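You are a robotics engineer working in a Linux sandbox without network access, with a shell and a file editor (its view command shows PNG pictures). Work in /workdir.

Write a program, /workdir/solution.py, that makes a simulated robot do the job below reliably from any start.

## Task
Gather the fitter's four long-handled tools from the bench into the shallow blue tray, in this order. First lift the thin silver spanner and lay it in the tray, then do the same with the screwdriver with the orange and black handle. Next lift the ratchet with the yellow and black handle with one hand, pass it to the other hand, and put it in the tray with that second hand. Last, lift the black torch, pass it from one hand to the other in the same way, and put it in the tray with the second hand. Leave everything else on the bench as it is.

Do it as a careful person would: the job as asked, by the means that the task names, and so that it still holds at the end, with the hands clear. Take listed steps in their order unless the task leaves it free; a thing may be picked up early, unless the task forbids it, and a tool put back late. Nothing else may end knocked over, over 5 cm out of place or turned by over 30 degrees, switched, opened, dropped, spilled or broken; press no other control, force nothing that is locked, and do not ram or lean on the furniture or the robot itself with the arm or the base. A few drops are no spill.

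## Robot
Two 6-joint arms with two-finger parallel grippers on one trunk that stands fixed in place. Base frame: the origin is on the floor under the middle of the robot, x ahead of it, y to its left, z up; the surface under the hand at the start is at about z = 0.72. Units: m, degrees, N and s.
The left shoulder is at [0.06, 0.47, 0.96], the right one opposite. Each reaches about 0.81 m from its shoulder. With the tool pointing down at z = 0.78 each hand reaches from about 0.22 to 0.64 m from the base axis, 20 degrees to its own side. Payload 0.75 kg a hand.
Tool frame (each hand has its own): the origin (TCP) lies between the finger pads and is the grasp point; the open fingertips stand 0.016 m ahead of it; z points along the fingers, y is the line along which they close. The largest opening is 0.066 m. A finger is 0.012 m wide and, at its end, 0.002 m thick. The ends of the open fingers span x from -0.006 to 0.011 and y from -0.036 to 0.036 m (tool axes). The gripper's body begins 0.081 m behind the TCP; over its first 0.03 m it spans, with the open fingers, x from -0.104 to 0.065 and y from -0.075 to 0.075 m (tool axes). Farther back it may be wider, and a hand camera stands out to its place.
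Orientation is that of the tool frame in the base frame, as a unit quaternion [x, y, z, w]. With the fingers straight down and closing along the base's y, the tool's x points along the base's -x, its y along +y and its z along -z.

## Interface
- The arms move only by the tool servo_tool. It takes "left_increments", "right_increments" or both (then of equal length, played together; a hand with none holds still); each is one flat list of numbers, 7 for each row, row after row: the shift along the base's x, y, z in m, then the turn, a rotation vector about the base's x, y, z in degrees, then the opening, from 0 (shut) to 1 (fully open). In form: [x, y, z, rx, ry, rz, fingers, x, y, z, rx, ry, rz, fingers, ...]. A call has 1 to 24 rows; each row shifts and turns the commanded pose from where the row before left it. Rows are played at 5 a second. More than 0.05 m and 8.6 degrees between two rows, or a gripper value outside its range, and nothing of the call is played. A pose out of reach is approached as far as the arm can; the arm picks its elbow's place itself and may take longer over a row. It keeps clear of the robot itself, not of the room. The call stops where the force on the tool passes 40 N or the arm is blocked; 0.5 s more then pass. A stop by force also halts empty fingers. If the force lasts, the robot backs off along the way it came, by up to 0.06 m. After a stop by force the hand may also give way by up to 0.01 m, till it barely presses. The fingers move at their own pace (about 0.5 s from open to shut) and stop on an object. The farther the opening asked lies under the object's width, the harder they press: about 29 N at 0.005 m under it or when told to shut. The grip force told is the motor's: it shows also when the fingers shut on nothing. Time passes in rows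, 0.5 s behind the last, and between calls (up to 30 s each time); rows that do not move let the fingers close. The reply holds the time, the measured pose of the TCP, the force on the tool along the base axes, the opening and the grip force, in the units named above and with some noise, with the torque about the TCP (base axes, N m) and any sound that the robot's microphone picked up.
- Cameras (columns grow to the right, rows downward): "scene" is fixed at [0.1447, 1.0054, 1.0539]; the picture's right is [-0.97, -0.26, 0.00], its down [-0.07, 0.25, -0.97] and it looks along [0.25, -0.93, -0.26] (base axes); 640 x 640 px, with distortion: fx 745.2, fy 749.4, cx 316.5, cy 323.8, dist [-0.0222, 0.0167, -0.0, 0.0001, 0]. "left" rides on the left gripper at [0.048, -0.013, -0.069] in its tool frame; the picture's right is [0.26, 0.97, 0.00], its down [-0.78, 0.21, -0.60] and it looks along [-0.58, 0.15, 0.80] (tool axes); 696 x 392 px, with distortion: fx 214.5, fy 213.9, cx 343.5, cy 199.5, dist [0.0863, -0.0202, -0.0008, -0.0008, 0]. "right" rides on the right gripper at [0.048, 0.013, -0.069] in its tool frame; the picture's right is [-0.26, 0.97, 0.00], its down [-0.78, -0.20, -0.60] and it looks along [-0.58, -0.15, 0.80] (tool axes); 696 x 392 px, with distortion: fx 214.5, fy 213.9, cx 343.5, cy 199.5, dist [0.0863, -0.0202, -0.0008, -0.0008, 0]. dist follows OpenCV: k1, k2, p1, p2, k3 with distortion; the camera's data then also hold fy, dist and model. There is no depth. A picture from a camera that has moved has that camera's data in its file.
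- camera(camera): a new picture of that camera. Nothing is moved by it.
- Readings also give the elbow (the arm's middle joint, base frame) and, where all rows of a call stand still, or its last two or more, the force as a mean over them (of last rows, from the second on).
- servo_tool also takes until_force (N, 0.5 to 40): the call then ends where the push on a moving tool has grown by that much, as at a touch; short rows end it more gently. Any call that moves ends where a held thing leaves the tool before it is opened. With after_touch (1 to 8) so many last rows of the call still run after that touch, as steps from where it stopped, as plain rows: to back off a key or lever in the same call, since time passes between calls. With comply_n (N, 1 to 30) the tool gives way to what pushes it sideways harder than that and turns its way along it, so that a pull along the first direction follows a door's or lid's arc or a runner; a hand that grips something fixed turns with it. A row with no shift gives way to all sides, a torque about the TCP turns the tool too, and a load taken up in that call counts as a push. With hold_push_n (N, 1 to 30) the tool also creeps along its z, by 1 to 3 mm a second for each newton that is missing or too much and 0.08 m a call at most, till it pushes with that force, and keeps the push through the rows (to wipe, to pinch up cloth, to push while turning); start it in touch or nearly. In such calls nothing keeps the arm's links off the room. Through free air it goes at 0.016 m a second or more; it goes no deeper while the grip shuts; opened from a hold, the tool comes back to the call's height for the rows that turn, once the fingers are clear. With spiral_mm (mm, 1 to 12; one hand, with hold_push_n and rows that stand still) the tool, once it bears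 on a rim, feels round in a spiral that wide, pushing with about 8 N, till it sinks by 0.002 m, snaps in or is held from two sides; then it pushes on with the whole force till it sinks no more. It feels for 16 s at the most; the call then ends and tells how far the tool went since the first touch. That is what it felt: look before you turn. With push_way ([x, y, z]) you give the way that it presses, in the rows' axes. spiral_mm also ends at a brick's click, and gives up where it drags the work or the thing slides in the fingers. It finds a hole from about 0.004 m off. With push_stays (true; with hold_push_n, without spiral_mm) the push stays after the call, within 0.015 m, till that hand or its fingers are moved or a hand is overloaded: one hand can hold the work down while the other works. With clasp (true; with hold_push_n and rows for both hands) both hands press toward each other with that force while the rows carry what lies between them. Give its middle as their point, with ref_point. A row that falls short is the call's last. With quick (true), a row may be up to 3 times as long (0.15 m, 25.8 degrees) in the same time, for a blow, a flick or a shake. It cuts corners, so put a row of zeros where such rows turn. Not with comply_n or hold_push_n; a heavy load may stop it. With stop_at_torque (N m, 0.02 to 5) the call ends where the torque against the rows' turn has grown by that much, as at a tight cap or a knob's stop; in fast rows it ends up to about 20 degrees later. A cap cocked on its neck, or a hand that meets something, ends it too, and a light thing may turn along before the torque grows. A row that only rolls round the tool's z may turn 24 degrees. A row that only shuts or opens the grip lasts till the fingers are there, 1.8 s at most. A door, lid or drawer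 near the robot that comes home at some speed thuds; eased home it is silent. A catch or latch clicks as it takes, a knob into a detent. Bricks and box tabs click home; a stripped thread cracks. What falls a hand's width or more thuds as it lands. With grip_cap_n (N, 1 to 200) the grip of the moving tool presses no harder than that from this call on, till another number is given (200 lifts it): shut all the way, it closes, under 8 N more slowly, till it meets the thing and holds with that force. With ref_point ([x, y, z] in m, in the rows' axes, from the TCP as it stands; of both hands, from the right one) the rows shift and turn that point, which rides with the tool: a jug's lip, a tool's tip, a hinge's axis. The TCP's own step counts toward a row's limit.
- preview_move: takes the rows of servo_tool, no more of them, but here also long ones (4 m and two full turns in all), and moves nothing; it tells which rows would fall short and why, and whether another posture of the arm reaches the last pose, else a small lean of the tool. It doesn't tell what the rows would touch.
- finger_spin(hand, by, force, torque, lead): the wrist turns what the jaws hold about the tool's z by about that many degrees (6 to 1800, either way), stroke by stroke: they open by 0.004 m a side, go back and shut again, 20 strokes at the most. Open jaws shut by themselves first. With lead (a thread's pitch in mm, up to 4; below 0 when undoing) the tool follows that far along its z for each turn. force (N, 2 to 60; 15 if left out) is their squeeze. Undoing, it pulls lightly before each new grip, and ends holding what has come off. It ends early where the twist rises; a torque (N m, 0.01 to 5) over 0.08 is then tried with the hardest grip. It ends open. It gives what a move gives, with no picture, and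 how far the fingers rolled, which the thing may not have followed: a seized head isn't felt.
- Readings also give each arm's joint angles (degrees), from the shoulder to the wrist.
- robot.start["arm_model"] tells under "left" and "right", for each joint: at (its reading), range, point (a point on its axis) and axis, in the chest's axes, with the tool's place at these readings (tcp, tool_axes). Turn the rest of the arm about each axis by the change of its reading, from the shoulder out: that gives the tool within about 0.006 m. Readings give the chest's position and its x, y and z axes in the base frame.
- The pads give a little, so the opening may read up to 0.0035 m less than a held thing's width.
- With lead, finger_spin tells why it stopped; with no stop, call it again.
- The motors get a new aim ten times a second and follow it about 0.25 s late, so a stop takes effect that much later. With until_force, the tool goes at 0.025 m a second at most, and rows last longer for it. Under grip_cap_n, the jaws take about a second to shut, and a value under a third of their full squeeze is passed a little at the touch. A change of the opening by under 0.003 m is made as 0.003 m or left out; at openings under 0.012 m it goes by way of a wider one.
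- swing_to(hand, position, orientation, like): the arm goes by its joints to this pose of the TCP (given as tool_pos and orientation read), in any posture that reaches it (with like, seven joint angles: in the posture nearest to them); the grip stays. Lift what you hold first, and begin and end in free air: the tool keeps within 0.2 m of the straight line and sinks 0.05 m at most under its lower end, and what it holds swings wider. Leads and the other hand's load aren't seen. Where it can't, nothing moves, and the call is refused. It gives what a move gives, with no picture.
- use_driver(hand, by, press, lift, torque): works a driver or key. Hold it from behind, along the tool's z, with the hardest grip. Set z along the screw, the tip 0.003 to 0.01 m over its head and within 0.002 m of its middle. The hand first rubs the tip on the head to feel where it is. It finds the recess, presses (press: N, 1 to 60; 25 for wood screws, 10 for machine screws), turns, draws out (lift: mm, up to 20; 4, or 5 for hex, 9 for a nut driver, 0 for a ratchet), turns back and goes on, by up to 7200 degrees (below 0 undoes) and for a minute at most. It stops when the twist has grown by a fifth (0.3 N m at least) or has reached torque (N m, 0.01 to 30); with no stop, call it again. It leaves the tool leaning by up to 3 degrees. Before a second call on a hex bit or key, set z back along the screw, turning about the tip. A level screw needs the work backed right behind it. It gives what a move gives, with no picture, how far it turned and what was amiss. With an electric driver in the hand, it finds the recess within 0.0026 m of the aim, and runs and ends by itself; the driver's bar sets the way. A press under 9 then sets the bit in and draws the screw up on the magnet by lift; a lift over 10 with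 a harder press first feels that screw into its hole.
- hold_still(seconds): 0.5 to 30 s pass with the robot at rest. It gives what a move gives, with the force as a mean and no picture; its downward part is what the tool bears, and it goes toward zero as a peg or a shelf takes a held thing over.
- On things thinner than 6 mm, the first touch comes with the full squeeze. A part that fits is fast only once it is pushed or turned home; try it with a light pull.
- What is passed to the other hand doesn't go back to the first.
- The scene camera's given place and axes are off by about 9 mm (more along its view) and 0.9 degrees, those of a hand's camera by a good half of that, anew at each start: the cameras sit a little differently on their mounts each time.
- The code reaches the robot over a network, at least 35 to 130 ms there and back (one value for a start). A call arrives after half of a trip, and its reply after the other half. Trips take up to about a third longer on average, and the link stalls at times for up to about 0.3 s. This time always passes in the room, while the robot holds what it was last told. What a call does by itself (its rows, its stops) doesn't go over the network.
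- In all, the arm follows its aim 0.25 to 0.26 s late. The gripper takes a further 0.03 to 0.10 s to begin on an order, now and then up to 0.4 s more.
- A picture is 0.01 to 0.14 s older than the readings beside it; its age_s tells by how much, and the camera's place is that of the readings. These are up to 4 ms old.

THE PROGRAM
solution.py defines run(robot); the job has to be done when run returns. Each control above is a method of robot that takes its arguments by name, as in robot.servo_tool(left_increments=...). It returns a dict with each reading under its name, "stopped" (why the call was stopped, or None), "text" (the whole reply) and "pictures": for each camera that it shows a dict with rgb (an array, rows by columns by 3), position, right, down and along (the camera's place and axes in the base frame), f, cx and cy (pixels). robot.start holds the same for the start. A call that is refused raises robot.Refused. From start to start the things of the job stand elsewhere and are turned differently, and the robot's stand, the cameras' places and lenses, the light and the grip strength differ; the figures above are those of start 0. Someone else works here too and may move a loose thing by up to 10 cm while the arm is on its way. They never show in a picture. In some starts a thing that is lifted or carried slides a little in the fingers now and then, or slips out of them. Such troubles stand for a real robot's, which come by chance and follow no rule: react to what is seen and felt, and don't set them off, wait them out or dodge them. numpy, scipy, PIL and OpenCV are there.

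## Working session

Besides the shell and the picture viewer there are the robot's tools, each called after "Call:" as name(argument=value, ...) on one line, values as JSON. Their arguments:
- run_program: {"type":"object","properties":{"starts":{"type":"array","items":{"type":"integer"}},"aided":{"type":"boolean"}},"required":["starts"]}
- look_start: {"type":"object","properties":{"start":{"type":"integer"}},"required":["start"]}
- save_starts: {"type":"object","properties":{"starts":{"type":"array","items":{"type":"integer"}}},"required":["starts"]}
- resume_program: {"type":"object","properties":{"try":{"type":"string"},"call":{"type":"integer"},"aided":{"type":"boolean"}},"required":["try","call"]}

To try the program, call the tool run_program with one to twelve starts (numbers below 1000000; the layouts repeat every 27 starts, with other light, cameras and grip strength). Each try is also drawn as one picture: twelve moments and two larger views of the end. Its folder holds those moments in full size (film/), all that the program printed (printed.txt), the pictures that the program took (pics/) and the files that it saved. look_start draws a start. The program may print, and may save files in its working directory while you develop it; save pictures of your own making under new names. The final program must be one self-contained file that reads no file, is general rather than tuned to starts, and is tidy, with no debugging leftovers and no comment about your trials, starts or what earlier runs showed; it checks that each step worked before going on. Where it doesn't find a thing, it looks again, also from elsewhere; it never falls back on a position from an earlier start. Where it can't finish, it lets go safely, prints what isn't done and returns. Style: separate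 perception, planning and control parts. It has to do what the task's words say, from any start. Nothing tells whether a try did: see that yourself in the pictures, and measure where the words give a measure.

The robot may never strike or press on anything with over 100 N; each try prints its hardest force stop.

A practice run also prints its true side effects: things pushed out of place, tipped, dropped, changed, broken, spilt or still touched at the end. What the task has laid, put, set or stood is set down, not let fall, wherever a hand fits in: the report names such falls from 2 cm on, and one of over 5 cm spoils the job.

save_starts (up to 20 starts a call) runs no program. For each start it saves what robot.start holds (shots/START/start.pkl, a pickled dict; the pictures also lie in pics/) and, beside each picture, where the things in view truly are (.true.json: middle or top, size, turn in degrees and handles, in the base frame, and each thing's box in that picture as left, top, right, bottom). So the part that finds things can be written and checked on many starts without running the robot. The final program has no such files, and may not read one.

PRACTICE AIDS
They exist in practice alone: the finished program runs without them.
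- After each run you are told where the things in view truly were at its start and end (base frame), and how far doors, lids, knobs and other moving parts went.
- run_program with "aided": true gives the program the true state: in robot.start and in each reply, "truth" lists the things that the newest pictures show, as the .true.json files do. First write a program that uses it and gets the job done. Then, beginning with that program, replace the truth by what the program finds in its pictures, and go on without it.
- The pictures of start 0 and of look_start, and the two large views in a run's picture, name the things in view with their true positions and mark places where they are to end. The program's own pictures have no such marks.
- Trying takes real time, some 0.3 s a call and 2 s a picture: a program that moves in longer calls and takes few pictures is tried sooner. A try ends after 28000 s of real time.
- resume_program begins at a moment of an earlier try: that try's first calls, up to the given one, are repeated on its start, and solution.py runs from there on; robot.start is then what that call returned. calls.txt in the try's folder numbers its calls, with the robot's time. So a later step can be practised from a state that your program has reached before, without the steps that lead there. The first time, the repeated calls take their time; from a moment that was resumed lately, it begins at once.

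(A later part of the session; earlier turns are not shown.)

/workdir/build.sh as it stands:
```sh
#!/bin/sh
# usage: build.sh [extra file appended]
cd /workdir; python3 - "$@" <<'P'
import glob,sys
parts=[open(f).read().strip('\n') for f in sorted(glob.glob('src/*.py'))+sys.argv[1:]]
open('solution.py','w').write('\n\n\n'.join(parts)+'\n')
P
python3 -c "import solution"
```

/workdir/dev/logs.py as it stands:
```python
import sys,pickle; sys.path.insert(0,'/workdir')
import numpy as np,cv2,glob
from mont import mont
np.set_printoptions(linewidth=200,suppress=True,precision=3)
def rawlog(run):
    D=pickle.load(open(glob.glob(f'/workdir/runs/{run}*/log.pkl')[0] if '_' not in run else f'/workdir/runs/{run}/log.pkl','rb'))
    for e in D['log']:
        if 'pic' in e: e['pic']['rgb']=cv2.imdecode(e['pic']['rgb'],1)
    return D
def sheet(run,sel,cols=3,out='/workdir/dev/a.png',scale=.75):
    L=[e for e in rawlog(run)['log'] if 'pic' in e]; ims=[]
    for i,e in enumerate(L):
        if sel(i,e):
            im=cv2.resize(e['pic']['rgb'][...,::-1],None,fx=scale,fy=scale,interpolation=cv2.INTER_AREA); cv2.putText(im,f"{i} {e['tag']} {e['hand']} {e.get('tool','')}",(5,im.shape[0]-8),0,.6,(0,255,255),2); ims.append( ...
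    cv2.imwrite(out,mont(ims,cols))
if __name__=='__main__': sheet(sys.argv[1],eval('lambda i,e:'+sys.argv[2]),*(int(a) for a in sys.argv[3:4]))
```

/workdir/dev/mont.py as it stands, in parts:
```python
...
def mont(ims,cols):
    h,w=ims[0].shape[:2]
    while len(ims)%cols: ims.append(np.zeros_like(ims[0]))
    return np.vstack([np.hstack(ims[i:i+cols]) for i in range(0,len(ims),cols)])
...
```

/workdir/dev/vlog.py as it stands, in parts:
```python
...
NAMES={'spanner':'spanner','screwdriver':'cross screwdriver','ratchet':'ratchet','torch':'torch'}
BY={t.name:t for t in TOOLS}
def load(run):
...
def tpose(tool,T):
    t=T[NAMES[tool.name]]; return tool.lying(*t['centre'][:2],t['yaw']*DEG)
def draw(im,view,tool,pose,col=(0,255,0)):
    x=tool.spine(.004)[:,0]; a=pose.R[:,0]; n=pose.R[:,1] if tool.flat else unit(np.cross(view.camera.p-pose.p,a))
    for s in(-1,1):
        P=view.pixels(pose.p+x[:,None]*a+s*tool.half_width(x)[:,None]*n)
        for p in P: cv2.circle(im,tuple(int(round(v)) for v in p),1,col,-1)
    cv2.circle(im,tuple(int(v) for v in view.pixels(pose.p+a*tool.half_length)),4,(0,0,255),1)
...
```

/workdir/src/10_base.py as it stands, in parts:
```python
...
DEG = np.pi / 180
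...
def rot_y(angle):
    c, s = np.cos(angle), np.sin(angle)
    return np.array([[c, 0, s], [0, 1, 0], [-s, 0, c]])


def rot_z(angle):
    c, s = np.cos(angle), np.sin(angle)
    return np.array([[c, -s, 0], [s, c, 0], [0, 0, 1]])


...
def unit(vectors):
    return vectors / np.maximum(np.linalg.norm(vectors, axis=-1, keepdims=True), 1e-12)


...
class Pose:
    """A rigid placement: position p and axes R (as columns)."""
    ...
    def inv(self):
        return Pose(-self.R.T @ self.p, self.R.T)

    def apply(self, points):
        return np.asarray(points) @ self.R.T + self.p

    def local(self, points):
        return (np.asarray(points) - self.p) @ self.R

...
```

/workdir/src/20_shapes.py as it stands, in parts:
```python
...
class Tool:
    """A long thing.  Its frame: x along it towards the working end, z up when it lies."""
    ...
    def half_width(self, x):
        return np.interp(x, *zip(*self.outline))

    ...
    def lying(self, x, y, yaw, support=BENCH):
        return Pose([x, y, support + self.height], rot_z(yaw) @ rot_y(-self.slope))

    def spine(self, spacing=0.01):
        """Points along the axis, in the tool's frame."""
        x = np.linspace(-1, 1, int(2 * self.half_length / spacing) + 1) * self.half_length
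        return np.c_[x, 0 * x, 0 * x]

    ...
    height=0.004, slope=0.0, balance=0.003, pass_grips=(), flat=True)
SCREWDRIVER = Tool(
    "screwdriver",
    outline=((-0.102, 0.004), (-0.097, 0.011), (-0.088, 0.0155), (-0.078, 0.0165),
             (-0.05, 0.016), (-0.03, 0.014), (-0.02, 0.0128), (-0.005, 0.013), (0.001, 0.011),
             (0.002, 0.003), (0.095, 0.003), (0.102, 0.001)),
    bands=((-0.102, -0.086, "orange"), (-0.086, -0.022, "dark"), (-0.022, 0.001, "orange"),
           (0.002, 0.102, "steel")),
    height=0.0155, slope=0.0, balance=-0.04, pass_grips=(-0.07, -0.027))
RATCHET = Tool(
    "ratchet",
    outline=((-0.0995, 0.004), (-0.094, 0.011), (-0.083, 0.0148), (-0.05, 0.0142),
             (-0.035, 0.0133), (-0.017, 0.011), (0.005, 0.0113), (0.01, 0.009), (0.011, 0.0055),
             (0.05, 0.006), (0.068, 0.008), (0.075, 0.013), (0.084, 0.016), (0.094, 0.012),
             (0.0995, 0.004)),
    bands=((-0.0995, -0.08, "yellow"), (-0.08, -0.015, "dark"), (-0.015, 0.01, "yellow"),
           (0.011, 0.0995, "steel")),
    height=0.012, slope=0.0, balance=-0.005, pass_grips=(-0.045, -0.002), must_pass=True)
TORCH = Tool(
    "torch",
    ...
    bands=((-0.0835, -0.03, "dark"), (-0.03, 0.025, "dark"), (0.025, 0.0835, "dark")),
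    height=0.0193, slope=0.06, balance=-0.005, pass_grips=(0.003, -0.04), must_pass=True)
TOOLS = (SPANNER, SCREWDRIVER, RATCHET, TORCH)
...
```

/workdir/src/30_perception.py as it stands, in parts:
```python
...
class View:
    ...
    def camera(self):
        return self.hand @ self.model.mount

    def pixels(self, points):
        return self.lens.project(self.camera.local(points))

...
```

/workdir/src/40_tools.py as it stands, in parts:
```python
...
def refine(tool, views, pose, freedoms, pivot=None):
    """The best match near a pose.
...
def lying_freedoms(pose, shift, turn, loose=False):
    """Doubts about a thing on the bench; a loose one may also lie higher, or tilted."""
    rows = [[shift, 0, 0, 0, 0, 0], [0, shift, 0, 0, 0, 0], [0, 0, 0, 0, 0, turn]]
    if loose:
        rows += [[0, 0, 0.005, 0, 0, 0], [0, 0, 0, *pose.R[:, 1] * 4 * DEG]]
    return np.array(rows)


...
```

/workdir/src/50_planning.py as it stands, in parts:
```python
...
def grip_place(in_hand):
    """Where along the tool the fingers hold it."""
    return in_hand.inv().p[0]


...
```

```bash
cd /workdir; cat src/70_job.py; cat dev/aided1.py; cat dev/vlog.py; ls dev runs
```

```text
# ======================================================================================
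# The job
# ======================================================================================

class Job:
    def __init__(self, robot):
        self.arms = Arms(robot)
        self.start_views = [self.arms.view_of(hand, robot.start) for hand in HANDS]
        self.tray = None
        self.posts = np.zeros((0, 4))
        self.places = {}
        self.laid = {}
        self.loads = {}

    def surroundings(self, without=None):
        groups = [tool.balls(pose) for tool, pose in self.places.items() if tool is not without]
        return Surroundings(self.posts, *groups, *([tray_balls(self.tray)] if self.tray else []))

    def route(self, hand, goal):
        load = self.loads.get(hand)
        return plan_route(hand, self.arms.pose(hand), goal, self.surroundings(load and load.tool),
                          self.arms.asked[hand], load)

    def travel(self, goals):
        self.arms.follow({hand: self.route(hand, goal) for hand, goal in goals.items()})

    def get_bearings(self):
        views = list(self.start_views)
        for x in (0.42, 0.28):
            self.travel({hand: free_pose(x, 0.3, 1.05, hand, -15 * DEG) for hand in HANDS})
            views += [self.arms.look(hand) for hand in HANDS]
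        for hand in HANDS:
            locate_fingertips([view for view in views if view.model.hand == hand])
        self.tray = search_tray(views)
        self.find_posts(views)
        for hand in HANDS:
            self.arms.asked[hand] = 0.0
            for pose in plan_tray_views(self.arms.models[hand], views[HANDS.index(hand)].lens, self.tray, self.surroundings()):
                self.travel({hand: pose})
                views.append(self.arms.look(hand))
            self.arms.asked[hand] = FULL_OPENING
            self.travel({hand: parking(hand)})
        sightings = [(view, *seen) for view in views if (seen := tray_sighting(view, self.tray))]
        self.tray, errors = calibrate(self.arms.models, sightings, self.tray)
        print("cal", len(sightings), errors.round(1))
        for tool in TOOLS:
            self.places[tool] = self.find(tool, views)

    def plan_laying(self, tool, hand, grips):
        """The best (cost, place, grip)."""
        later = [t for t in TOOLS if t not in self.laid and t is not tool]
        berths = [Berths(tool, self.tray, hand, grip_place(grips[0][0]), self.laid)]
        for other in later:
            h = self.laying_hand(other)
            berths.append(Berths(other, self.tray, h, other.pass_grips[1] if h == "right" and other.pass_grips else other.balance, self.laid))
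        around = self.surroundings(tool)
        options = []
        for cost, place in plan_places(berths, self.tray):
            for grip, grip_cost in grips:
                opening = 2 * tool.half_width(grip_place(grip)) + RELEASE_PLAY
                stance = best_stance(hand, tool, place, grip, opening, around, picking=False)
                options.append((cost + grip_cost + stance.cost, place, grip, stance))
        return min(options, key=lambda o: o[0])

    def laying_hand(self, tool):
        if tool is SCREWDRIVER and np.linalg.norm(self.tray.p[:2] - SHOULDER["left"][:2]) < 0.62:
            return "left"
        return "right"

    def pick(self, hand, tool, direct):
        x = tool.balance if direct else tool.pass_grips[0]
        opening = min(2 * tool.half_width(x) + 0.03, FULL_OPENING)
        around = self.surroundings(tool)
        pose = self.places[tool]
        grips = [(g, c + best_stance(hand, tool, pose, g, opening, around, True).cost) for g, c in grips_at(x)]
        grip = self.plan_laying(tool, hand, grips)[2] if direct else min(grips, key=lambda g: g[1])[0]
        stance = best_stance(hand, tool, pose, grip, opening, around, True)
        self.arms.asked[hand] = FULL_OPENING
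        self.travel({hand: raised(hand, stance.pose.shifted(stance.pose.R[:, 0] * 0.03), CARRY_HEIGHT)})
        for _ in range(4):
            pose = self.places[tool] = self.find(tool, [self.look(hand, "hover", tool)])
            stance = best_stance(hand, tool, pose, grip, opening, around, True)
            above = backed_off(stance.pose, 0.055)
            if self.arms.pose(hand).gap(above)[0] < 0.012:
                break
            self.arms.asked[hand] = opening
            self.travel({hand: above})
        left = self.arms.close_in(hand, stance.pose.shifted(UP * 0.003 * tool.flat))
        if tool.flat:
            self.arms.touch_down(hand)
        self.look(hand, "down", tool)
        width = self.arms.set_opening(hand, 0.0)
        print(tool.name, "cost", round(stance.cost, 1), "left", round(left, 4), "width", width, "expected", round(2 * tool.half_width(x), 4))
        self.loads[hand] = Load(tool, self.arms.pose(hand).inv() @ pose)
        self.look(hand, "shut", tool)
        self.arms.follow({hand: [raised(hand, self.arms.pose(hand), CARRY_HEIGHT)]}, 0.025)
        self.check_load(hand, "lifted")

    def hand_over(self, giver):
        taker, load = OTHER[giver], self.loads[giver]
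        tool = load.tool
        grip = self.plan_laying(tool, taker, grips_at(tool.pass_grips[1]))[2]
        pose = plan_pass(giver, load, grip, self.tray, self.surroundings(tool), self.arms.pose(giver))
        self.arms.asked[taker] = 0.06
        self.travel({giver: facing(giver, pose, load.in_hand), taker: backed_off(facing(taker, pose, grip), PASS_APPROACH)})
        self.arms.settle(giver, facing(giver, pose, load.in_hand), 0.006)
        self.check_load(giver, "offered")
        self.look(taker, "facing", tool)
        pose = self.arms.pose(giver) @ load.in_hand
        pose = Pose(pose.p, rot_z(pose.yaw) @ rot_y(-np.arcsin(pose.R[2, 0])))
        left = self.arms.close_in(taker, facing(taker, pose, grip))
        self.look(taker, "around", tool)
        width = self.arms.set_opening(taker, 0.0)
        print(" pass left", round(left, 4), "width", width, "expected", round(2 * tool.half_width(tool.pass_grips[1]), 4))
        self.arms.set_opening(giver, 0.06)
        del self.loads[giver]
        self.loads[taker] = Load(tool, grip)
        self.arms.follow({giver: [backed_off(self.arms.pose(giver), PASS_APPROACH)]}, 0.025)
        self.check_load(taker, "taken")
        self.travel({giver: parking(giver)})

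    def set_down(self, hand):
        load = self.loads[hand]
        tool = load.tool
        for i in range(2):
            cost, place, _, stance = self.plan_laying(tool, hand, [(load.in_hand, 0)])
            self.travel({hand: raised(hand, stance.pose, CARRY_HEIGHT - 0.04 * i)})
            self.check_load(hand, "overtray")
        cost, place, _, stance = self.plan_laying(tool, hand, [(load.in_hand, 0)])
        self.arms.settle(hand, stance.pose.shifted(UP * 0.04), 0.003, 2)
        left = self.arms.close_in(hand, stance.pose.shifted(-UP * 0.001))
        self.look(hand, "lowered", tool)
        self.arms.set_opening(hand, self.arms.opening(hand) + RELEASE_PLAY)
        del self.loads[hand]
        self.arms.follow({hand: [backed_off(self.arms.pose(hand), 0.05)]}, 0.015)
        self.arms.asked[hand] = FULL_OPENING
        self.arms.follow({hand: [raised(hand, self.arms.pose(hand), CARRY_HEIGHT + 0.03)]})
        self.laid[tool] = self.places[tool] = self.find(tool, [self.look(hand, "laid", tool)])
        d = place.inv() @ self.laid[tool]
        print(" laid cost", round(cost, 1), round(stance.cost, 1), "left", round(left, 4), "off", (d.p * 1000).round(), round(d.yaw / DEG))

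    def run(self):
        self.get_bearings()
        for tool in TOOLS:
            for attempt in range(3):
                hand = "right" if tool is SPANNER else "left"
                direct = self.laying_hand(tool) == hand
                try:
                    self.pick(hand, tool, direct)
                    if not direct:
                        self.hand_over(hand)
                        hand = OTHER[hand]
                    self.set_down(hand)
                    break
                except Setback as reason:
                    print("SETBACK", str(reason)[20:110], self.arms.reading["time"])
                    for h in HANDS:
                        self.look(h, "setback", tool)
                    self.loads.clear()
                    for h in HANDS:
                        self.arms.set_opening(h, FULL_OPENING)
                        self.arms.follow({h: [raised(h, self.arms.pose(h), CARRY_HEIGHT)]})
                        self.travel({h: parking(h)})
                        self.look(h, "setback", tool)
                    self.places[tool] = self.find(tool, [])
            self.travel({hand: parking(hand)})


def run(robot):
    Job(robot).run()
import pickle
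NAMES={'spanner':'spanner','screwdriver':'cross screwdriver','ratchet':'ratchet','torch':'torch'}
LOG=[]; TRUTH={}
def _note(r):
    for t in r.get('truth',[]):
        if 'centre' in t: TRUTH[t['name']]=t
def _look(self,hand):
    r=self.robot.camera(camera=hand); _note(r); v=self.view_of(hand,r)
    p=dict(r['pictures'][hand]); p['rgb']=cv2.imencode('.png',p['rgb'])[1]
    LOG.append(dict(tag='survey',hand=hand,pic=p,reading={k:x for k,x in self.reading.items() if k not in('pictures','truth')},truth=r['truth'])); return v
Arms.look=_look
def true_pose(tool):
    t=TRUTH[NAMES[tool.name]]; return t
def _find(self,tool,views):
    t=true_pose(tool); p=tool.lying(*t['centre'][:2],(t['yaw']+FLIP[tool.name])*DEG,t['foot_top_z'][0] if not tool.flat else BENCH); return p
FLIP={'spanner':0,'screwdriver':0,'ratchet':0,'torch':0}
def _posts(self,views):
    self.posts=np.array([[*t['centre'][:2],z,.07] for n,t in TRUTH.items() if n.endswith('bottle') for z in (.76,.82,.88,.9)]).reshape(-1,4)
def _jlook(self,hand,tag,tool):
    v=self.arms.look(hand); LOG[-1].update(tag=tag,tool=tool.name,pose=(self.arms.pose(hand).p,self.arms.pose(hand).R),loads={h:(l.in_hand.p,l.in_hand.R) for h,l in self.loads.items()}); return v
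def _check(self,hand,tag):
    l=self.loads[hand]; self.look(hand,tag,l.tool); t=true_pose(l.tool); e=self.arms.pose(hand)@l.in_hand; H=self.arms.pose(hand)
    a=np.array(t['centre'])-np.array(t['handles'][0])
    print('  ',tag,self.arms.opening(hand),'dc',((np.array(t['centre'])-e.p)@H.R*1000).round(),'dh',(H.local(t['handles'][0])*1000).round(),'yaw',round((t['yaw']-e.yaw/DEG+180)%360-180),'tilt',t['tilt'],'pitch',round(np.arcsin(e.R[2,0])/DEG))
Job.find=_find; Job.find_posts=_posts; Job.look=_jlook; Job.check_load=_check
class Spy:
    def __init__(s,robot): s.r=robot; s.start=robot.start; s.Refused=robot.Refused
    def __getattr__(s,n):
        def f(**kw):
            r=getattr(s.r,n)(**kw)
            if n!='camera': LOG.append(dict(tag='call',name=n,kw=kw,reading={k:x for k,x in r.items() if k not in('pictures','truth')},where=[f.name for f in __import__('traceback').extract_stack()[-6:-1]]))
            return r
        return f
def run(robot):
    _note(robot.start); j=Job(Spy(robot))
    try: j.run()
    finally: pickle.dump(dict(log=LOG,start={k:v for k,v in robot.start.items()},models={h:(m.offsets,m.mount.p,m.mount.R) for h,m in j.arms.models.items()},tray=(j.tray.p,j.tray.R)),open('log.pkl','wb'))
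from logs import *
from solution import *
import time
NAMES={'spanner':'spanner','screwdriver':'cross screwdriver','ratchet':'ratchet','torch':'torch'}
BY={t.name:t for t in TOOLS}
def load(run):
    D=rawlog(run); st=D['start']; M={h:ArmModel(h,st) for h in HANDS}
    for h in HANDS: M[h].offsets=D['models'][h][0]; M[h].mount=Pose(*D['models'][h][1:])
    E=[dict(tag='survey',hand=h,pic=st['pictures'][h],reading=st,truth=st.get('truth',[])) for h in HANDS]+[e for e in D['log'] if 'pic' in e]
    T={}
    for i,e in enumerate(E):
        h=e['hand']; e['i']=i-2; e['view']=View(e['pic'],M[h],joints_of(h,e['reading']),e['reading'][h+'_opening'])
        T={**T,**{t['name']:t for t in e['truth'] or [] if 'centre' in t}}; e['T']=T
    for e in E[:2]: e['view'].colour
    return D,M,E,Pose(*D['tray'])
def tpose(tool,T):
    t=T[NAMES[tool.name]]; return tool.lying(*t['centre'][:2],t['yaw']*DEG)
def draw(im,view,tool,pose,col=(0,255,0)):
    x=tool.spine(.004)[:,0]; a=pose.R[:,0]; n=pose.R[:,1] if tool.flat else unit(np.cross(view.camera.p-pose.p,a))
    for s in(-1,1):
        P=view.pixels(pose.p+x[:,None]*a+s*tool.half_width(x)[:,None]*n)
        for p in P: cv2.circle(im,tuple(int(round(v)) for v in p),1,col,-1)
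    cv2.circle(im,tuple(int(v) for v in view.pixels(pose.p+a*tool.half_length)),4,(0,0,255),1)
def err(p,t): d=t.local(p.p)*1000; return f"({d[0]:.0f},{d[1]:.0f},{((p.yaw-t.yaw)/DEG+180)%360-180:.0f})"
dev:
a.png
aided1.py
b.png
calls.py
camerr.py
clear.py
common.py
errmodel.py
exp_droop.py
fingerfit.py
geo.py
kin.py
logs.py
m2.py
m_hand.png
m_scene0.png
m_scene1.png
m_scene2.png
mont.py
probe_lib.py
reach.py
show.py
summ.py
tcal.py
tmos.py
tnear.py
tpack.py
truepose.py
tsearch.py
vlog.py

runs:
002_start1
004_start0
005_start0
005_start19
005_start8
006_start13
006_start9
007_start0
008_start0
009_start0
009_start13
010_start7
```

```bash
cd /workdir; cat dev/logs.py dev/calls.py dev/tnear.py dev/tsearch.py dev/exp_droop.py; ls runs/010_start7; python3 - <<'P'
import sys; sys.path.insert(0,'dev')
from logs import *
D=rawlog('010_start7')
for t in D['start']['truth']: print(t)
P
```

```text
import sys,pickle; sys.path.insert(0,'/workdir')
import numpy as np,cv2,glob
from mont import mont
np.set_printoptions(linewidth=200,suppress=True,precision=3)
def rawlog(run):
    D=pickle.load(open(glob.glob(f'/workdir/runs/{run}*/log.pkl')[0] if '_' not in run else f'/workdir/runs/{run}/log.pkl','rb'))
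    for e in D['log']:
        if 'pic' in e: e['pic']['rgb']=cv2.imdecode(e['pic']['rgb'],1)
    return D
def sheet(run,sel,cols=3,out='/workdir/dev/a.png',scale=.75):
    L=[e for e in rawlog(run)['log'] if 'pic' in e]; ims=[]
    for i,e in enumerate(L):
        if sel(i,e):
            im=cv2.resize(e['pic']['rgb'][...,::-1],None,fx=scale,fy=scale,interpolation=cv2.INTER_AREA); cv2.putText(im,f"{i} {e['tag']} {e['hand']} {e.get('tool','')}",(5,im.shape[0]-8),0,.6,(0,255,255),2); ims.append(im)
    cv2.imwrite(out,mont(ims,cols))
if __name__=='__main__': sheet(sys.argv[1],eval('lambda i,e:'+sys.argv[2]),*(int(a) for a in sys.argv[3:4]))
from logs import *
from solution import *
def show(run,a=0,b=9999):
    D=rawlog(run); M={h:ArmModel(h,D['start']) for h in HANDS}
    for h in HANDS: M[h].offsets=D['models'][h][0]; M[h].mount=Pose(*D['models'][h][1:])
    for i,e in enumerate(D['log']):
        if not a<=i<b: continue
        r=e['reading']
        if e['tag']!='call': print(i,'   pic',e['tag'],e['hand']); continue
        for h in HANDS:
            k=e['kw'].get(h+'_increments')
            if k is None: continue
            k=np.reshape(k,(-1,7)); P=M[h].true_pose(joints_of(h,r),Pose(r[h+'_tool_pos'],quaternion_matrix(r[h+'_orientation'])))
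            print(i,round(r['time'],1),[w for w in e['where'] if w not in('play','f','run')][-2:],h[0],len(k),'d',(k[:,:3].sum(0)*1000).round().astype(int),k[:,3:6].sum(0).round(1),'p',(P.p*1000).round(1),'F',np.round(r[h+'_force']).astype(int),'o',r[h+'_opening'],(r['stopped'] or '')[:150])
if __name__=='__main__': show(sys.argv[1],*map(int,sys.argv[2:]))
from vlog import *
ims=[]
for run in sys.argv[2:]:
    D,M,E,tray=load(run); n={}
    for e in E:
        if e['tag'] not in('hover','down'): continue
        tool=BY[e['tool']]; n[tool]=n.get(tool,0)+1
        if n[tool]>4 or tool.name not in sys.argv[1]: continue
        v=e['view']; tp=tpose(tool,e['T']); t=time.time(); z=tuple((c-.14,c+.14) for c in tp.p[:2])
        R=search_tool(tool,[v],z); r=R[0]
        print(run,e['i'],e['tag'],tool.name,round(v.hand.p[2],2),round(time.time()-t,1),' '.join(f"{err(r.pose,tp)} {r.agreement:.2f}/{r.seen:.2f}/{r.busy:.2f}" for r in R[:3]))
        im=v.rgb[...,::-1].copy(); draw(im,v,tool,r.pose); ims.append(im[:300,148:548])
cv2.imwrite('a.png',mont(ims[:20],4))
from vlog import *
for run in sys.argv[1:]:
    D,M,E,tray=load(run); S=[e for e in E if e['tag']=='survey']; V=[e['view'] for e in S]
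    for tool in TOOLS:
        t=time.time(); R=search_tool(tool,V,WORK_ZONE); tp=tpose(tool,S[-1]['T'])
        print(run,tool.name,round(time.time()-t,1),' '.join(f"{err(r.pose,tp)} {r.agreement:.2f}/{r.seen:.2f}/{r.busy:.2f}" for r in R))
import pickle
NAMES={'spanner':'spanner','screwdriver':'cross screwdriver','ratchet':'ratchet','torch':'torch'}
LOG=[]; TRUTH={}
def _note(r):
    for t in r.get('truth',[]):
        if 'centre' in t: TRUTH[t['name']]=t
def _look(self,hand):
    r=self.robot.camera(camera=hand); _note(r); v=self.view_of(hand,r)
    p=dict(r['pictures'][hand]); p['rgb']=cv2.imencode('.png',p['rgb'])[1]
    LOG.append(dict(tag='survey',hand=hand,pic=p,reading={k:x for k,x in self.reading.items() if k not in('pictures','truth')},truth=r['truth'])); return v
Arms.look=_look
def true_pose(tool):
    t=TRUTH[NAMES[tool.name]]; return t
def _find(self,tool,views):
    t=true_pose(tool); p=tool.lying(*t['centre'][:2],(t['yaw']+FLIP[tool.name])*DEG,t['foot_top_z'][0] if not tool.flat else BENCH); return p
FLIP={'spanner':0,'screwdriver':0,'ratchet':0,'torch':0}
def _posts(self,views):
    self.posts=np.array([[*t['centre'][:2],z,.07] for n,t in TRUTH.items() if n.endswith('bottle') for z in (.76,.82,.88,.9)]).reshape(-1,4)
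def _jlook(self,hand,tag,tool):
    v=self.arms.look(hand); LOG[-1].update(tag=tag,tool=tool.name,pose=(self.arms.pose(hand).p,self.arms.pose(hand).R),loads={h:(l.in_hand.p,l.in_hand.R) for h,l in self.loads.items()}); return v
def _check(self,hand,tag):
    l=self.loads[hand]; self.look(hand,tag,l.tool); t=true_pose(l.tool); e=self.arms.pose(hand)@l.in_hand; H=self.arms.pose(hand)
    a=np.array(t['centre'])-np.array(t['handles'][0])
    print('  ',tag,self.arms.opening(hand),'dc',((np.array(t['centre'])-e.p)@H.R*1000).round(),'dh',(H.local(t['handles'][0])*1000).round(),'yaw',round((t['yaw']-e.yaw/DEG+180)%360-180),'tilt',t['tilt'],'pitch',round(np.arcsin(e.R[2,0])/DEG))
Job.find=_find; Job.find_posts=_posts; Job.look=_jlook; Job.check_load=_check
class Spy:
    def __init__(s,robot): s.r=robot; s.start=robot.start; s.Refused=robot.Refused
    def __getattr__(s,n):
        def f(**kw):
            r=getattr(s.r,n)(**kw)
            if n!='camera': LOG.append(dict(tag='call',name=n,kw=kw,reading={k:x for k,x in r.items() if k not in('pictures','truth')},where=[f.name for f in __import__('traceback').extract_stack()[-6:-1]]))
            return r
        return f
def run(robot):
    _note(robot.start); j=Job(Spy(robot))
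    try: j.run()
    finally: pickle.dump(dict(log=LOG,start={k:v for k,v in robot.start.items()},models={h:(m.offsets,m.mount.p,m.mount.R) for h,m in j.arms.models.items()},tray=(j.tray.p,j.tray.R)),open('log.pkl','wb'))
def _run(self):
    self.get_bearings(); h='left'; A=self.arms
    for tool,xs in ((RATCHET,(.045,.03,.02,-.003,-.015,-.025)),(SCREWDRIVER,(-.07,-.06,-.05,-.04,-.028,-.012,.02)),(TORCH,(.008,-.02,-.04,-.06))):
        for x in xs:
            try:
                pose=self.find(tool,[]); S=self.surroundings(tool); o=min(2*tool.half_width(x)+.024,.066); A.asked[h]=o
                g=min(grips_at(x)[:2],key=lambda g:best_stance(h,tool,pose,g[0],o,S,True).cost+.3*A.pose(h).gap(holding(pose,g[0],0))[1])[0]
                for k in range(2):
                    st=best_stance(h,tool,self.find(tool,[]),g,o,S,True).pose
                    self.travel({h:backed_off(st,.07)}); self.look(h,'hover',tool)
                pose=self.find(tool,[]); st=best_stance(h,tool,pose,g,o,S,True).pose
                A.close_in(h,st); w=A.set_opening(h,0); down=A.pose(h); out=[]
                for d in ([0,0,.09],[-.06,0,.09],[0,0,.09]):
                    A.follow({h:[down.shifted(d)]},.03); self.look(h,'lifted',tool); t=true_pose(tool); H=A.pose(h)
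                    a=unit(np.array(t['centre'])-t['handles'][0]); a0=pose.R[:,0]
                    out.append((round(np.arcsin(a[2])/DEG),round(H.local(t['centre'])[2]*1000),A.opening(h)))
                print(tool.name,x,round(grip_place(down.inv()@pose),3),w,round(2*tool.half_width(x),4),out)
                A.follow({h:[down.shifted(UP*.003)]},.02); A.set_opening(h,o); A.follow({h:[backed_off(down,.09)]}); self.look(h,'hover',tool)
            except Setback as e:
                print(tool.name,x,str(e)[:80]); A.set_opening(h,.06); A.follow({h:[raised(h,A.pose(h),CARRY_HEIGHT)]}); self.look(h,'hover',tool)
Job.run=_run
calls.txt
film
film.png
log.pkl
pics
printed.txt
solution.py
{'name': 'spanner', 'centre': [0.291, -0.347, 0.724], 'size': [0.174, 0.03, 0.009], 'yaw': -168.0, 'tilt': 1, 'foot_top_z': [0.718, 0.729], 'handles': [[0.29, -0.347, 0.724]]}
{'name': 'work tray', 'top': [0.301, -0.062, 0.722], 'size': [0.23, 0.12], 'yaw': -14.0}
{'name': 'cross screwdriver', 'centre': [0.38, 0.356, 0.735], 'size': [0.204, 0.034, 0.031], 'yaw': 0.0, 'tilt': 0, 'foot_top_z': [0.72, 0.751], 'handles': [[0.324, 0.356, 0.735]]}
{'name': 'ratchet', 'centre': [0.429, 0.195, 0.736], 'size': [0.199, 0.034, 0.032], 'yaw': 10.0, 'tilt': 0, 'foot_top_z': [0.72, 0.752], 'handles': [[0.377, 0.185, 0.732]]}
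{'name': 'work tray', 'centre': [0.301, -0.062, 0.731], 'size': [0.26, 0.15, 0.022], 'yaw': -14.0, 'tilt': 0, 'foot_top_z': [0.72, 0.742]}
{'name': 'torch', 'centre': [0.39, 0.615, 0.742], 'size': [0.167, 0.044, 0.044], 'yaw': 52.0, 'tilt': 0, 'foot_top_z': [0.72, 0.764], 'handles': [[0.376, 0.596, 0.738]]}
{'name': 'rubber stamp', 'centre': [0.53, 0.446, 0.759], 'size': [0.062, 0.032, 0.078], 'yaw': -80.0, 'tilt': 0, 'foot_top_z': [0.72, 0.798], 'handles': [[0.53, 0.446, 0.781]]}
{'name': 'metal sleeve', 'centre': [0.56, 0.326, 0.755], 'size': [0.04, 0.039, 0.07], 'yaw': -90.0, 'tilt': 0, 'foot_top_z': [0.72, 0.79]}
{'name': 'cleaner spray bottle trigger', 'centre': [0.504, -0.178, 0.9], 'handles': [[0.501, -0.172, 0.895]], 'moves': 'turns', 'axis': [-0.87, -0.5, 0.0], 'pivot': [0.506, -0.182, 0.923], 'now': -0.0, 'shut_open': [0.0, 20.0]}
{'name': 'marker pen', 'centre': [0.655, 0.5, 0.729], 'size': [0.135, 0.02, 0.018], 'yaw': -96.0, 'tilt': 0, 'foot_top_z': [0.72, 0.738]}
{'name': 'cleaner spray bottle', 'centre': [0.52, -0.205, 0.832], 'size': [0.099, 0.052, 0.225], 'yaw': -60.0, 'tilt': 0, 'foot_top_z': [0.72, 0.945]}
{'name': 'red-taped reject bush', 'centre': [0.58, -0.06, 0.756], 'size': [0.052, 0.051, 0.072], 'yaw': -90.0, 'tilt': 0, 'foot_top_z': [0.72, 0.792]}
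{'name': 'grooved bush', 'centre': [0.6, 0.06, 0.756], 'size': [0.052, 0.051, 0.072], 'yaw': -90.0, 'tilt': 0, 'foot_top_z': [0.72, 0.792]}
```

View /workdir/start0/pics/000_scene.png

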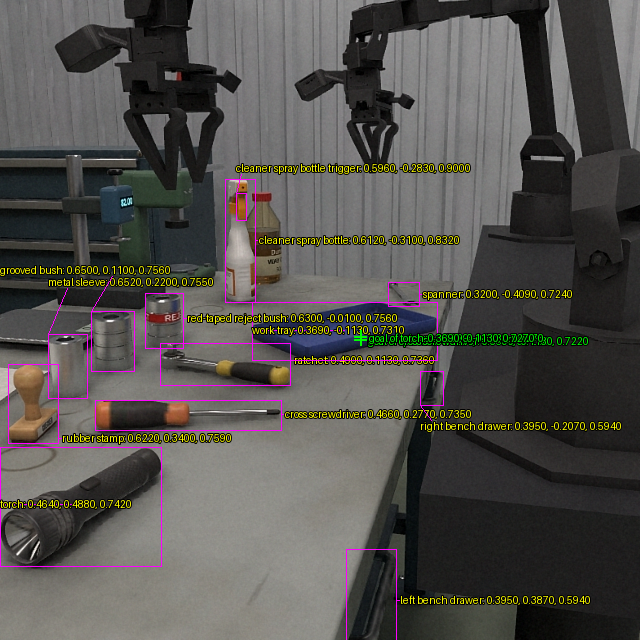

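```bash
cd /workdir/dev; cat > trect.py <<'P'
from vlog import *
ims=[]
for name in sys.argv[1].split(','):
  tool=BY[name]
  for run in sys.argv[2:]:
    D,M,E,tray=load(run)
    es=[e for e in E if e['tag']=='hover' and e['tool']==name]
    if not es: continue
    e=es[0]; v=e['view']; tp=tpose(tool,e['T'])
    s=refine(tool,[v],tp,lying_freedoms(tp,.006,3*DEG)); p=s.pose
    a=p.R[:,0]; n=p.R[:,1] if tool.flat else unit(np.cross(v.camera.p-p.p,a))
    X=np.arange(-.115,.115,.00025); Y=np.arange(-.028,.028,.00025)
    P=p.p+X[None,:,None]*a+Y[:,None,None]*n
    px=v.pixels(P).astype(np.float32); im=cv2.remap(v.rgb[...,::-1].copy(),px,None,cv2.INTER_CUBIC)
    im=(255*(im/255)**.75).astype(np.uint8)
    x=tool.spine(.002)[:,0]
    for sg in(-1,1):
        for xx in x: cv2.circle(im,(int((xx+.115)*4000),int((sg*tool.half_width(xx)+.028)*4000)),1,(0,255,0),-1)
    for k in range(-10,11,1):
        cv2.line(im,(int((k*.01+.115)*4000),0),(int((k*.01+.115)*4000),14 if k%5==0 else 6),(0,0,255),1)
    c=p.local(v.camera.p); cv2.putText(im,f"{run} cam x {c[0]:.3f} h {c[2]:.3f} agr {s.agreement:.2f}",(5,218),0,.5,(0,255,255),1)
    ims.append(im)
cv2.imwrite('a.png',mont(ims,2))
P
python3 trect.py ratchet,screwdriver,torch,spanner 009_start0 009_start13
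```

```text
(no output)
```

View /workdir/dev/a.png

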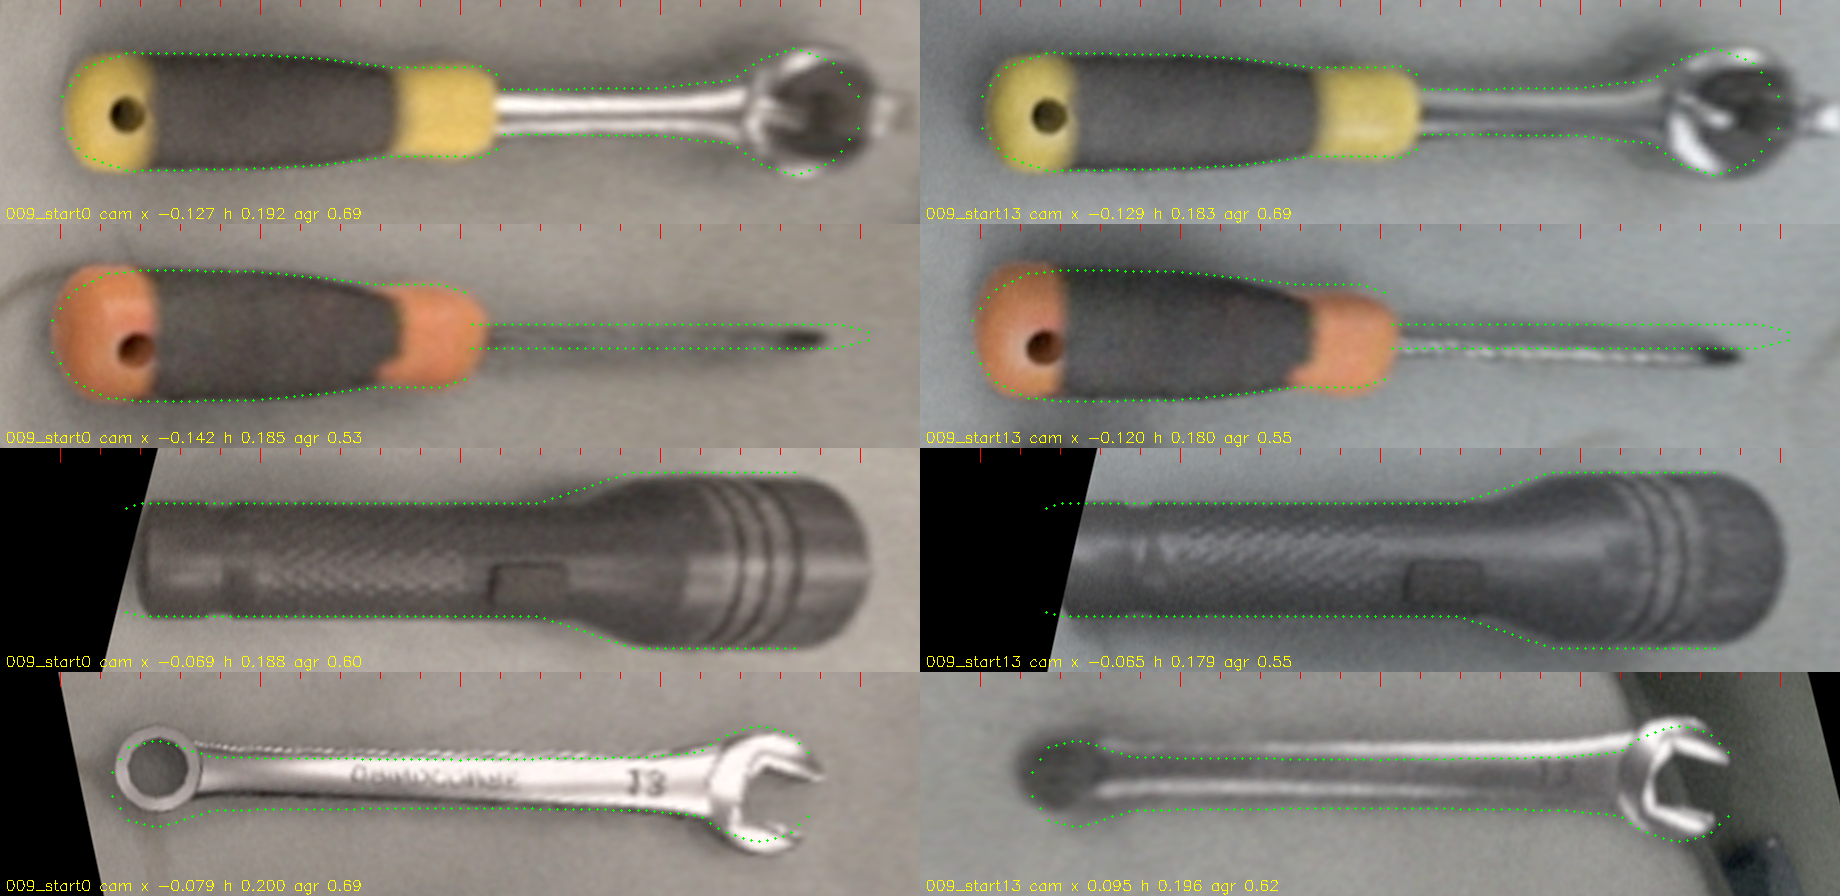

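```bash
cd /workdir; python3 - <<'P'
import re
s=open('src/20_shapes.py').read()
a=s.index('SCREWDRIVER = Tool('); b=s.index('TORCH = Tool(')
s=s[:a]+'''SCREWDRIVER = Tool(
    "screwdriver",
    outline=((-0.102, 0.005), (-0.1, 0.01), (-0.096, 0.0145), (-0.088, 0.017), (-0.078, 0.017),
             (-0.05, 0.016), (-0.033, 0.0135), (-0.023, 0.0118), (-0.007, 0.0132),
             (-0.001, 0.01), (0.001, 0.003), (0.095, 0.003), (0.102, 0.001)),
    bands=((-0.102, -0.08, "orange"), (-0.08, -0.023, "dark"), (-0.023, 0.0, "orange"),
           (0.001, 0.102, "steel")),
    height=0.012, slope=-0.04, balance=-0.045, pass_grips=(-0.064, -0.028))
RATCHET = Tool(
    "ratchet",
    outline=((-0.0995, 0.004), (-0.097, 0.009), (-0.093, 0.0128), (-0.084, 0.015),
             (-0.05, 0.014), (-0.035, 0.0127), (-0.021, 0.0108), (0.0, 0.0113), (0.005, 0.009),
             (0.0065, 0.0052), (0.05, 0.0056), (0.066, 0.0075), (0.072, 0.013), (0.083, 0.0165),
             (0.094, 0.0125), (0.0995, 0.004)),
    bands=((-0.0995, -0.079, "yellow"), (-0.079, -0.021, "dark"), (-0.021, 0.005, "yellow"),
           (0.0065, 0.0995, "steel")),
    height=0.012, slope=0.0, balance=0.043, pass_grips=(0.02, 0.05), must_pass=True)
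'''+s[b:]
s=s.replace("pass_grips=(0.003, -0.04)","pass_grips=(0.012, -0.021)")
open('src/20_shapes.py','w').write(s)
s=open('src/40_tools.py').read()
s+='''

def fit_load(tool, view, in_hand):
    """A held tool's sighting; it may have slid along, or swung about the line between the pads."""
    hand = view.hand
    pose = hand @ in_hand
    freedoms = np.array([np.r_[0.008 * pose.R[:, 0], 0, 0, 0], np.r_[0.003 * pose.R[:, 2], 0, 0, 0],
                         np.r_[0.001 * hand.R[:, 1], 0, 0, 0], np.r_[0, 0, 0, 18 * DEG * hand.R[:, 1]],
                         np.r_[0, 0, 0, 1.5 * DEG * pose.R[:, 2]]])
    return refine(tool, [view], pose, freedoms, pose.apply([grip_place(in_hand), 0, 0]))
'''
open('src/40_tools.py','w').write(s)
P
./build.sh; cd dev; cat > thand.py <<'P'
from vlog import *
ims=[]
def truth_pose(tool,T):
    t=T[NAMES[tool.name]]; c=np.array(t['centre']); h=np.array(t['handles'][0]); 
    if tool.flat: return tool.lying(*c[:2],t['yaw']*DEG,c[2]-.004)
    a=unit(c-h); pitch=np.arcsin(a[2])-{'ratchet':.077,'torch':.11,'screwdriver':.04}[tool.name]
    return Pose(c,rot_z(t['yaw']*DEG)@rot_y(-pitch))
if __name__=='__main__':
 for run in sys.argv[2:]:
    D,M,E,tray=load(run)
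    for e in E:
        if e['tag'] not in sys.argv[1].split(',') or e['hand'] not in e.get('loads',{}): continue
        tool=BY[e['tool']]; v=e['view']; ih=Pose(*e['loads'][e['hand']]); t=time.time()
        s=fit_load(tool,v,ih); n=v.hand.inv()@s.pose; tr=v.hand.inv()@truth_pose(tool,e['T'])
        def desc(p): q=p.inv().p; return f"x{q[0]*1000:.0f} z{q[2]*1000:.0f} y{q[1]*1000:.0f} p{np.arcsin(p.R[2,0])/DEG:.0f}"
        print(run,e['i'],e['tag'],tool.name,'flip' if ih.R[0,0]>0 else '',round(time.time()-t,2),'| prior',desc(ih),'| fit',desc(n),'| true',desc(tr),f"{s.agreement:.2f}/{s.seen:.2f}")
        im=v.rgb[...,::-1].copy(); draw(im,v,tool,s.pose); cv2.putText(im,str(e['i']),(160,380),0,.7,(0,255,255),2); ims.append(im[:,148:548])
 cv2.imwrite('a.png',cv2.resize(mont(ims[:20],5),None,fx=.8,fy=.8,interpolation=cv2.INTER_AREA))
P
python3 thand.py lifted,offered,taken,overtray 009_start0 009_start13
```

```text
009_start0 18 lifted spanner  0.09 | prior x3 z13 y2 p0 | fit x5 z17 y2 p-51 | true x3 z13 y-4 p0 0.77/0.41
009_start0 19 overtray spanner  0.09 | prior x3 z13 y2 p0 | fit x13 z4 y2 p-74 | true x5 z11 y-3 p-2 0.66/0.43
009_start0 20 overtray spanner  0.09 | prior x3 z13 y2 p0 | fit x12 z9 y2 p-67 | true x4 z10 y-4 p0 0.65/0.42
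009_start0 27 lifted screwdriver  0.09 | prior x-71 z1 y-0 p0 | fit x-67 z0 y0 p20 | true x-72 z-1 y1 p17 0.69/0.87
009_start0 28 offered screwdriver  0.09 | prior x-71 z1 y-0 p0 | fit x-67 z1 y0 p19 | true x-64 z-2 y2 p17 0.57/0.88
009_start0 31 taken screwdriver flip 0.09 | prior x-27 z2 y-0 p0 | fit x-17 z11 y-1 p51 | true x-18 z-6 y12 p-15 0.65/0.58
009_start0 32 overtray screwdriver flip 0.09 | prior x-27 z2 y-0 p0 | fit x-25 z3 y-2 p-30 | true x-23 z-12 y2 p-12 0.59/0.47
009_start0 33 overtray screwdriver flip 0.09 | prior x-27 z2 y-0 p0 | fit x-26 z3 y-2 p-30 | true x-22 z-13 y2 p-11 0.58/0.47
009_start0 54 lifted ratchet flip 0.1 | prior x-45 z3 y0 p-0 | fit x-50 z3 y-0 p26 | true x-50 z2 y-0 p29 0.79/0.48
009_start0 55 offered ratchet flip 0.1 | prior x-45 z3 y0 p-0 | fit x-51 z4 y-1 p22 | true x-59 z-3 y2 p27 0.80/0.49
009_start0 58 taken ratchet flip 0.09 | prior x-2 z2 y0 p0 | fit x-3 z3 y1 p67 | true x-19 z-7 y-12 p-25 0.60/0.39
009_start0 59 overtray ratchet flip 0.1 | prior x-2 z2 y0 p0 | fit x2 z7 y-2 p52 | true x-14 z-19 y2 p-12 0.45/0.37
009_start0 60 overtray ratchet flip 0.1 | prior x-2 z2 y0 p0 | fit x7 z8 y-1 p45 | true x-13 z-19 y2 p-9 0.46/0.36
009_start0 67 lifted torch  0.08 | prior x4 z1 y1 p-0 | fit x-2 z-1 y1 p1 | true x3 z-2 y-3 p-1 0.77/0.42
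009_start0 68 offered torch  0.07 | prior x4 z1 y1 p-0 | fit x1 z1 y2 p22 | true x-3 z-2 y3 p3 0.32/0.48
009_start0 71 taken torch flip 0.07 | prior x-40 z2 y-0 p-12 | fit x-40 z3 y-2 p-9 | true x-45 z-7 y8 p-14 0.76/0.40
009_start0 72 overtray torch flip 0.07 | prior x-40 z2 y-0 p-12 | fit x-50 z13 y-0 p-41 | true x-43 z-8 y4 p6 0.62/0.44
009_start0 73 overtray torch flip 0.07 | prior x-40 z2 y-0 p-12 | fit x-37 z2 y-0 p-9 | true x-42 z-9 y5 p9 0.56/0.39
009_start13 18 lifted spanner flip 0.08 | prior x2 z11 y-0 p-0 | fit x-10 z3 y-2 p45 | true x0 z13 y0 p2 0.59/0.41
009_start13 19 overtray spanner flip 0.08 | prior x2 z11 y-0 p-0 | fit x-20 z8 y0 p41 | true x6 z15 y-3 p-3 0.68/0.41
009_start13 20 overtray spanner flip 0.08 | prior x2 z11 y-0 p-0 | fit x-1 z13 y-2 p37 | true x6 z15 y-3 p-1 0.74/0.42
009_start13 27 lifted screwdriver  0.08 | prior x-40 z2 y0 p0 | fit x-37 z2 y-1 p4 | true x-40 z0 y7 p3 0.60/0.82
009_start13 28 overtray screwdriver  0.08 | prior x-40 z2 y0 p0 | fit x-36 z3 y-0 p2 | true x-36 z0 y4 p3 0.57/0.84
009_start13 29 overtray screwdriver  0.08 | prior x-40 z2 y0 p0 | fit x-35 z2 y-1 p-1 | true x-36 z1 y3 p2 0.60/0.80
009_start13 36 lifted ratchet  0.08 | prior x-45 z5 y2 p-0 | fit x-52 z7 y1 p36 | true x-51 z6 y5 p33 0.49/0.85
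009_start13 45 lifted ratchet  0.08 | prior x-45 z4 y2 p0 | fit x-52 z5 y1 p40 | true x-51 z4 y3 p34 0.57/0.80
009_start13 46 offered ratchet  0.08 | prior x-45 z4 y2 p0 | fit x-49 z5 y2 p41 | true x-64 z-5 y-3 p36 0.57/0.87
009_start13 49 taken ratchet  0.08 | prior x-2 z2 y0 p0 | fit x-3 z3 y1 p-45 | true x-25 z-4 y-25 p-33 0.30/0.33
009_start13 50 overtray ratchet  0.08 | prior x-2 z2 y0 p0 | fit x-0 z11 y3 p54 | true x12 z-19 y5 p40 0.52/0.15
009_start13 51 overtray ratchet  0.08 | prior x-2 z2 y0 p0 | fit x-2 z5 y0 p10 | true x12 z-19 y3 p41 0.24/0.18
009_start13 58 lifted torch  0.06 | prior x2 z1 y0 p0 | fit x19 z5 y-1 p7 | true x1 z-1 y-10 p0 0.54/0.45
009_start13 59 offered torch  0.06 | prior x2 z1 y0 p0 | fit x4 z4 y0 p12 | true x5 z2 y5 p6 0.61/0.46
009_start13 62 taken torch flip 0.06 | prior x-40 z2 y0 p0 | fit x-43 z1 y-4 p33 | true x-34 z-4 y-1 p-4 0.62/0.38
009_start13 63 overtray torch flip 0.06 | prior x-40 z2 y0 p0 | fit x-47 z-9 y-1 p41 | true x-34 z-10 y0 p10 0.56/0.39
009_start13 64 overtray torch flip 0.06 | prior x-40 z2 y0 p0 | fit x-48 z-3 y-1 p37 | true x-33 z-11 y-0 p12 0.58/0.38
```

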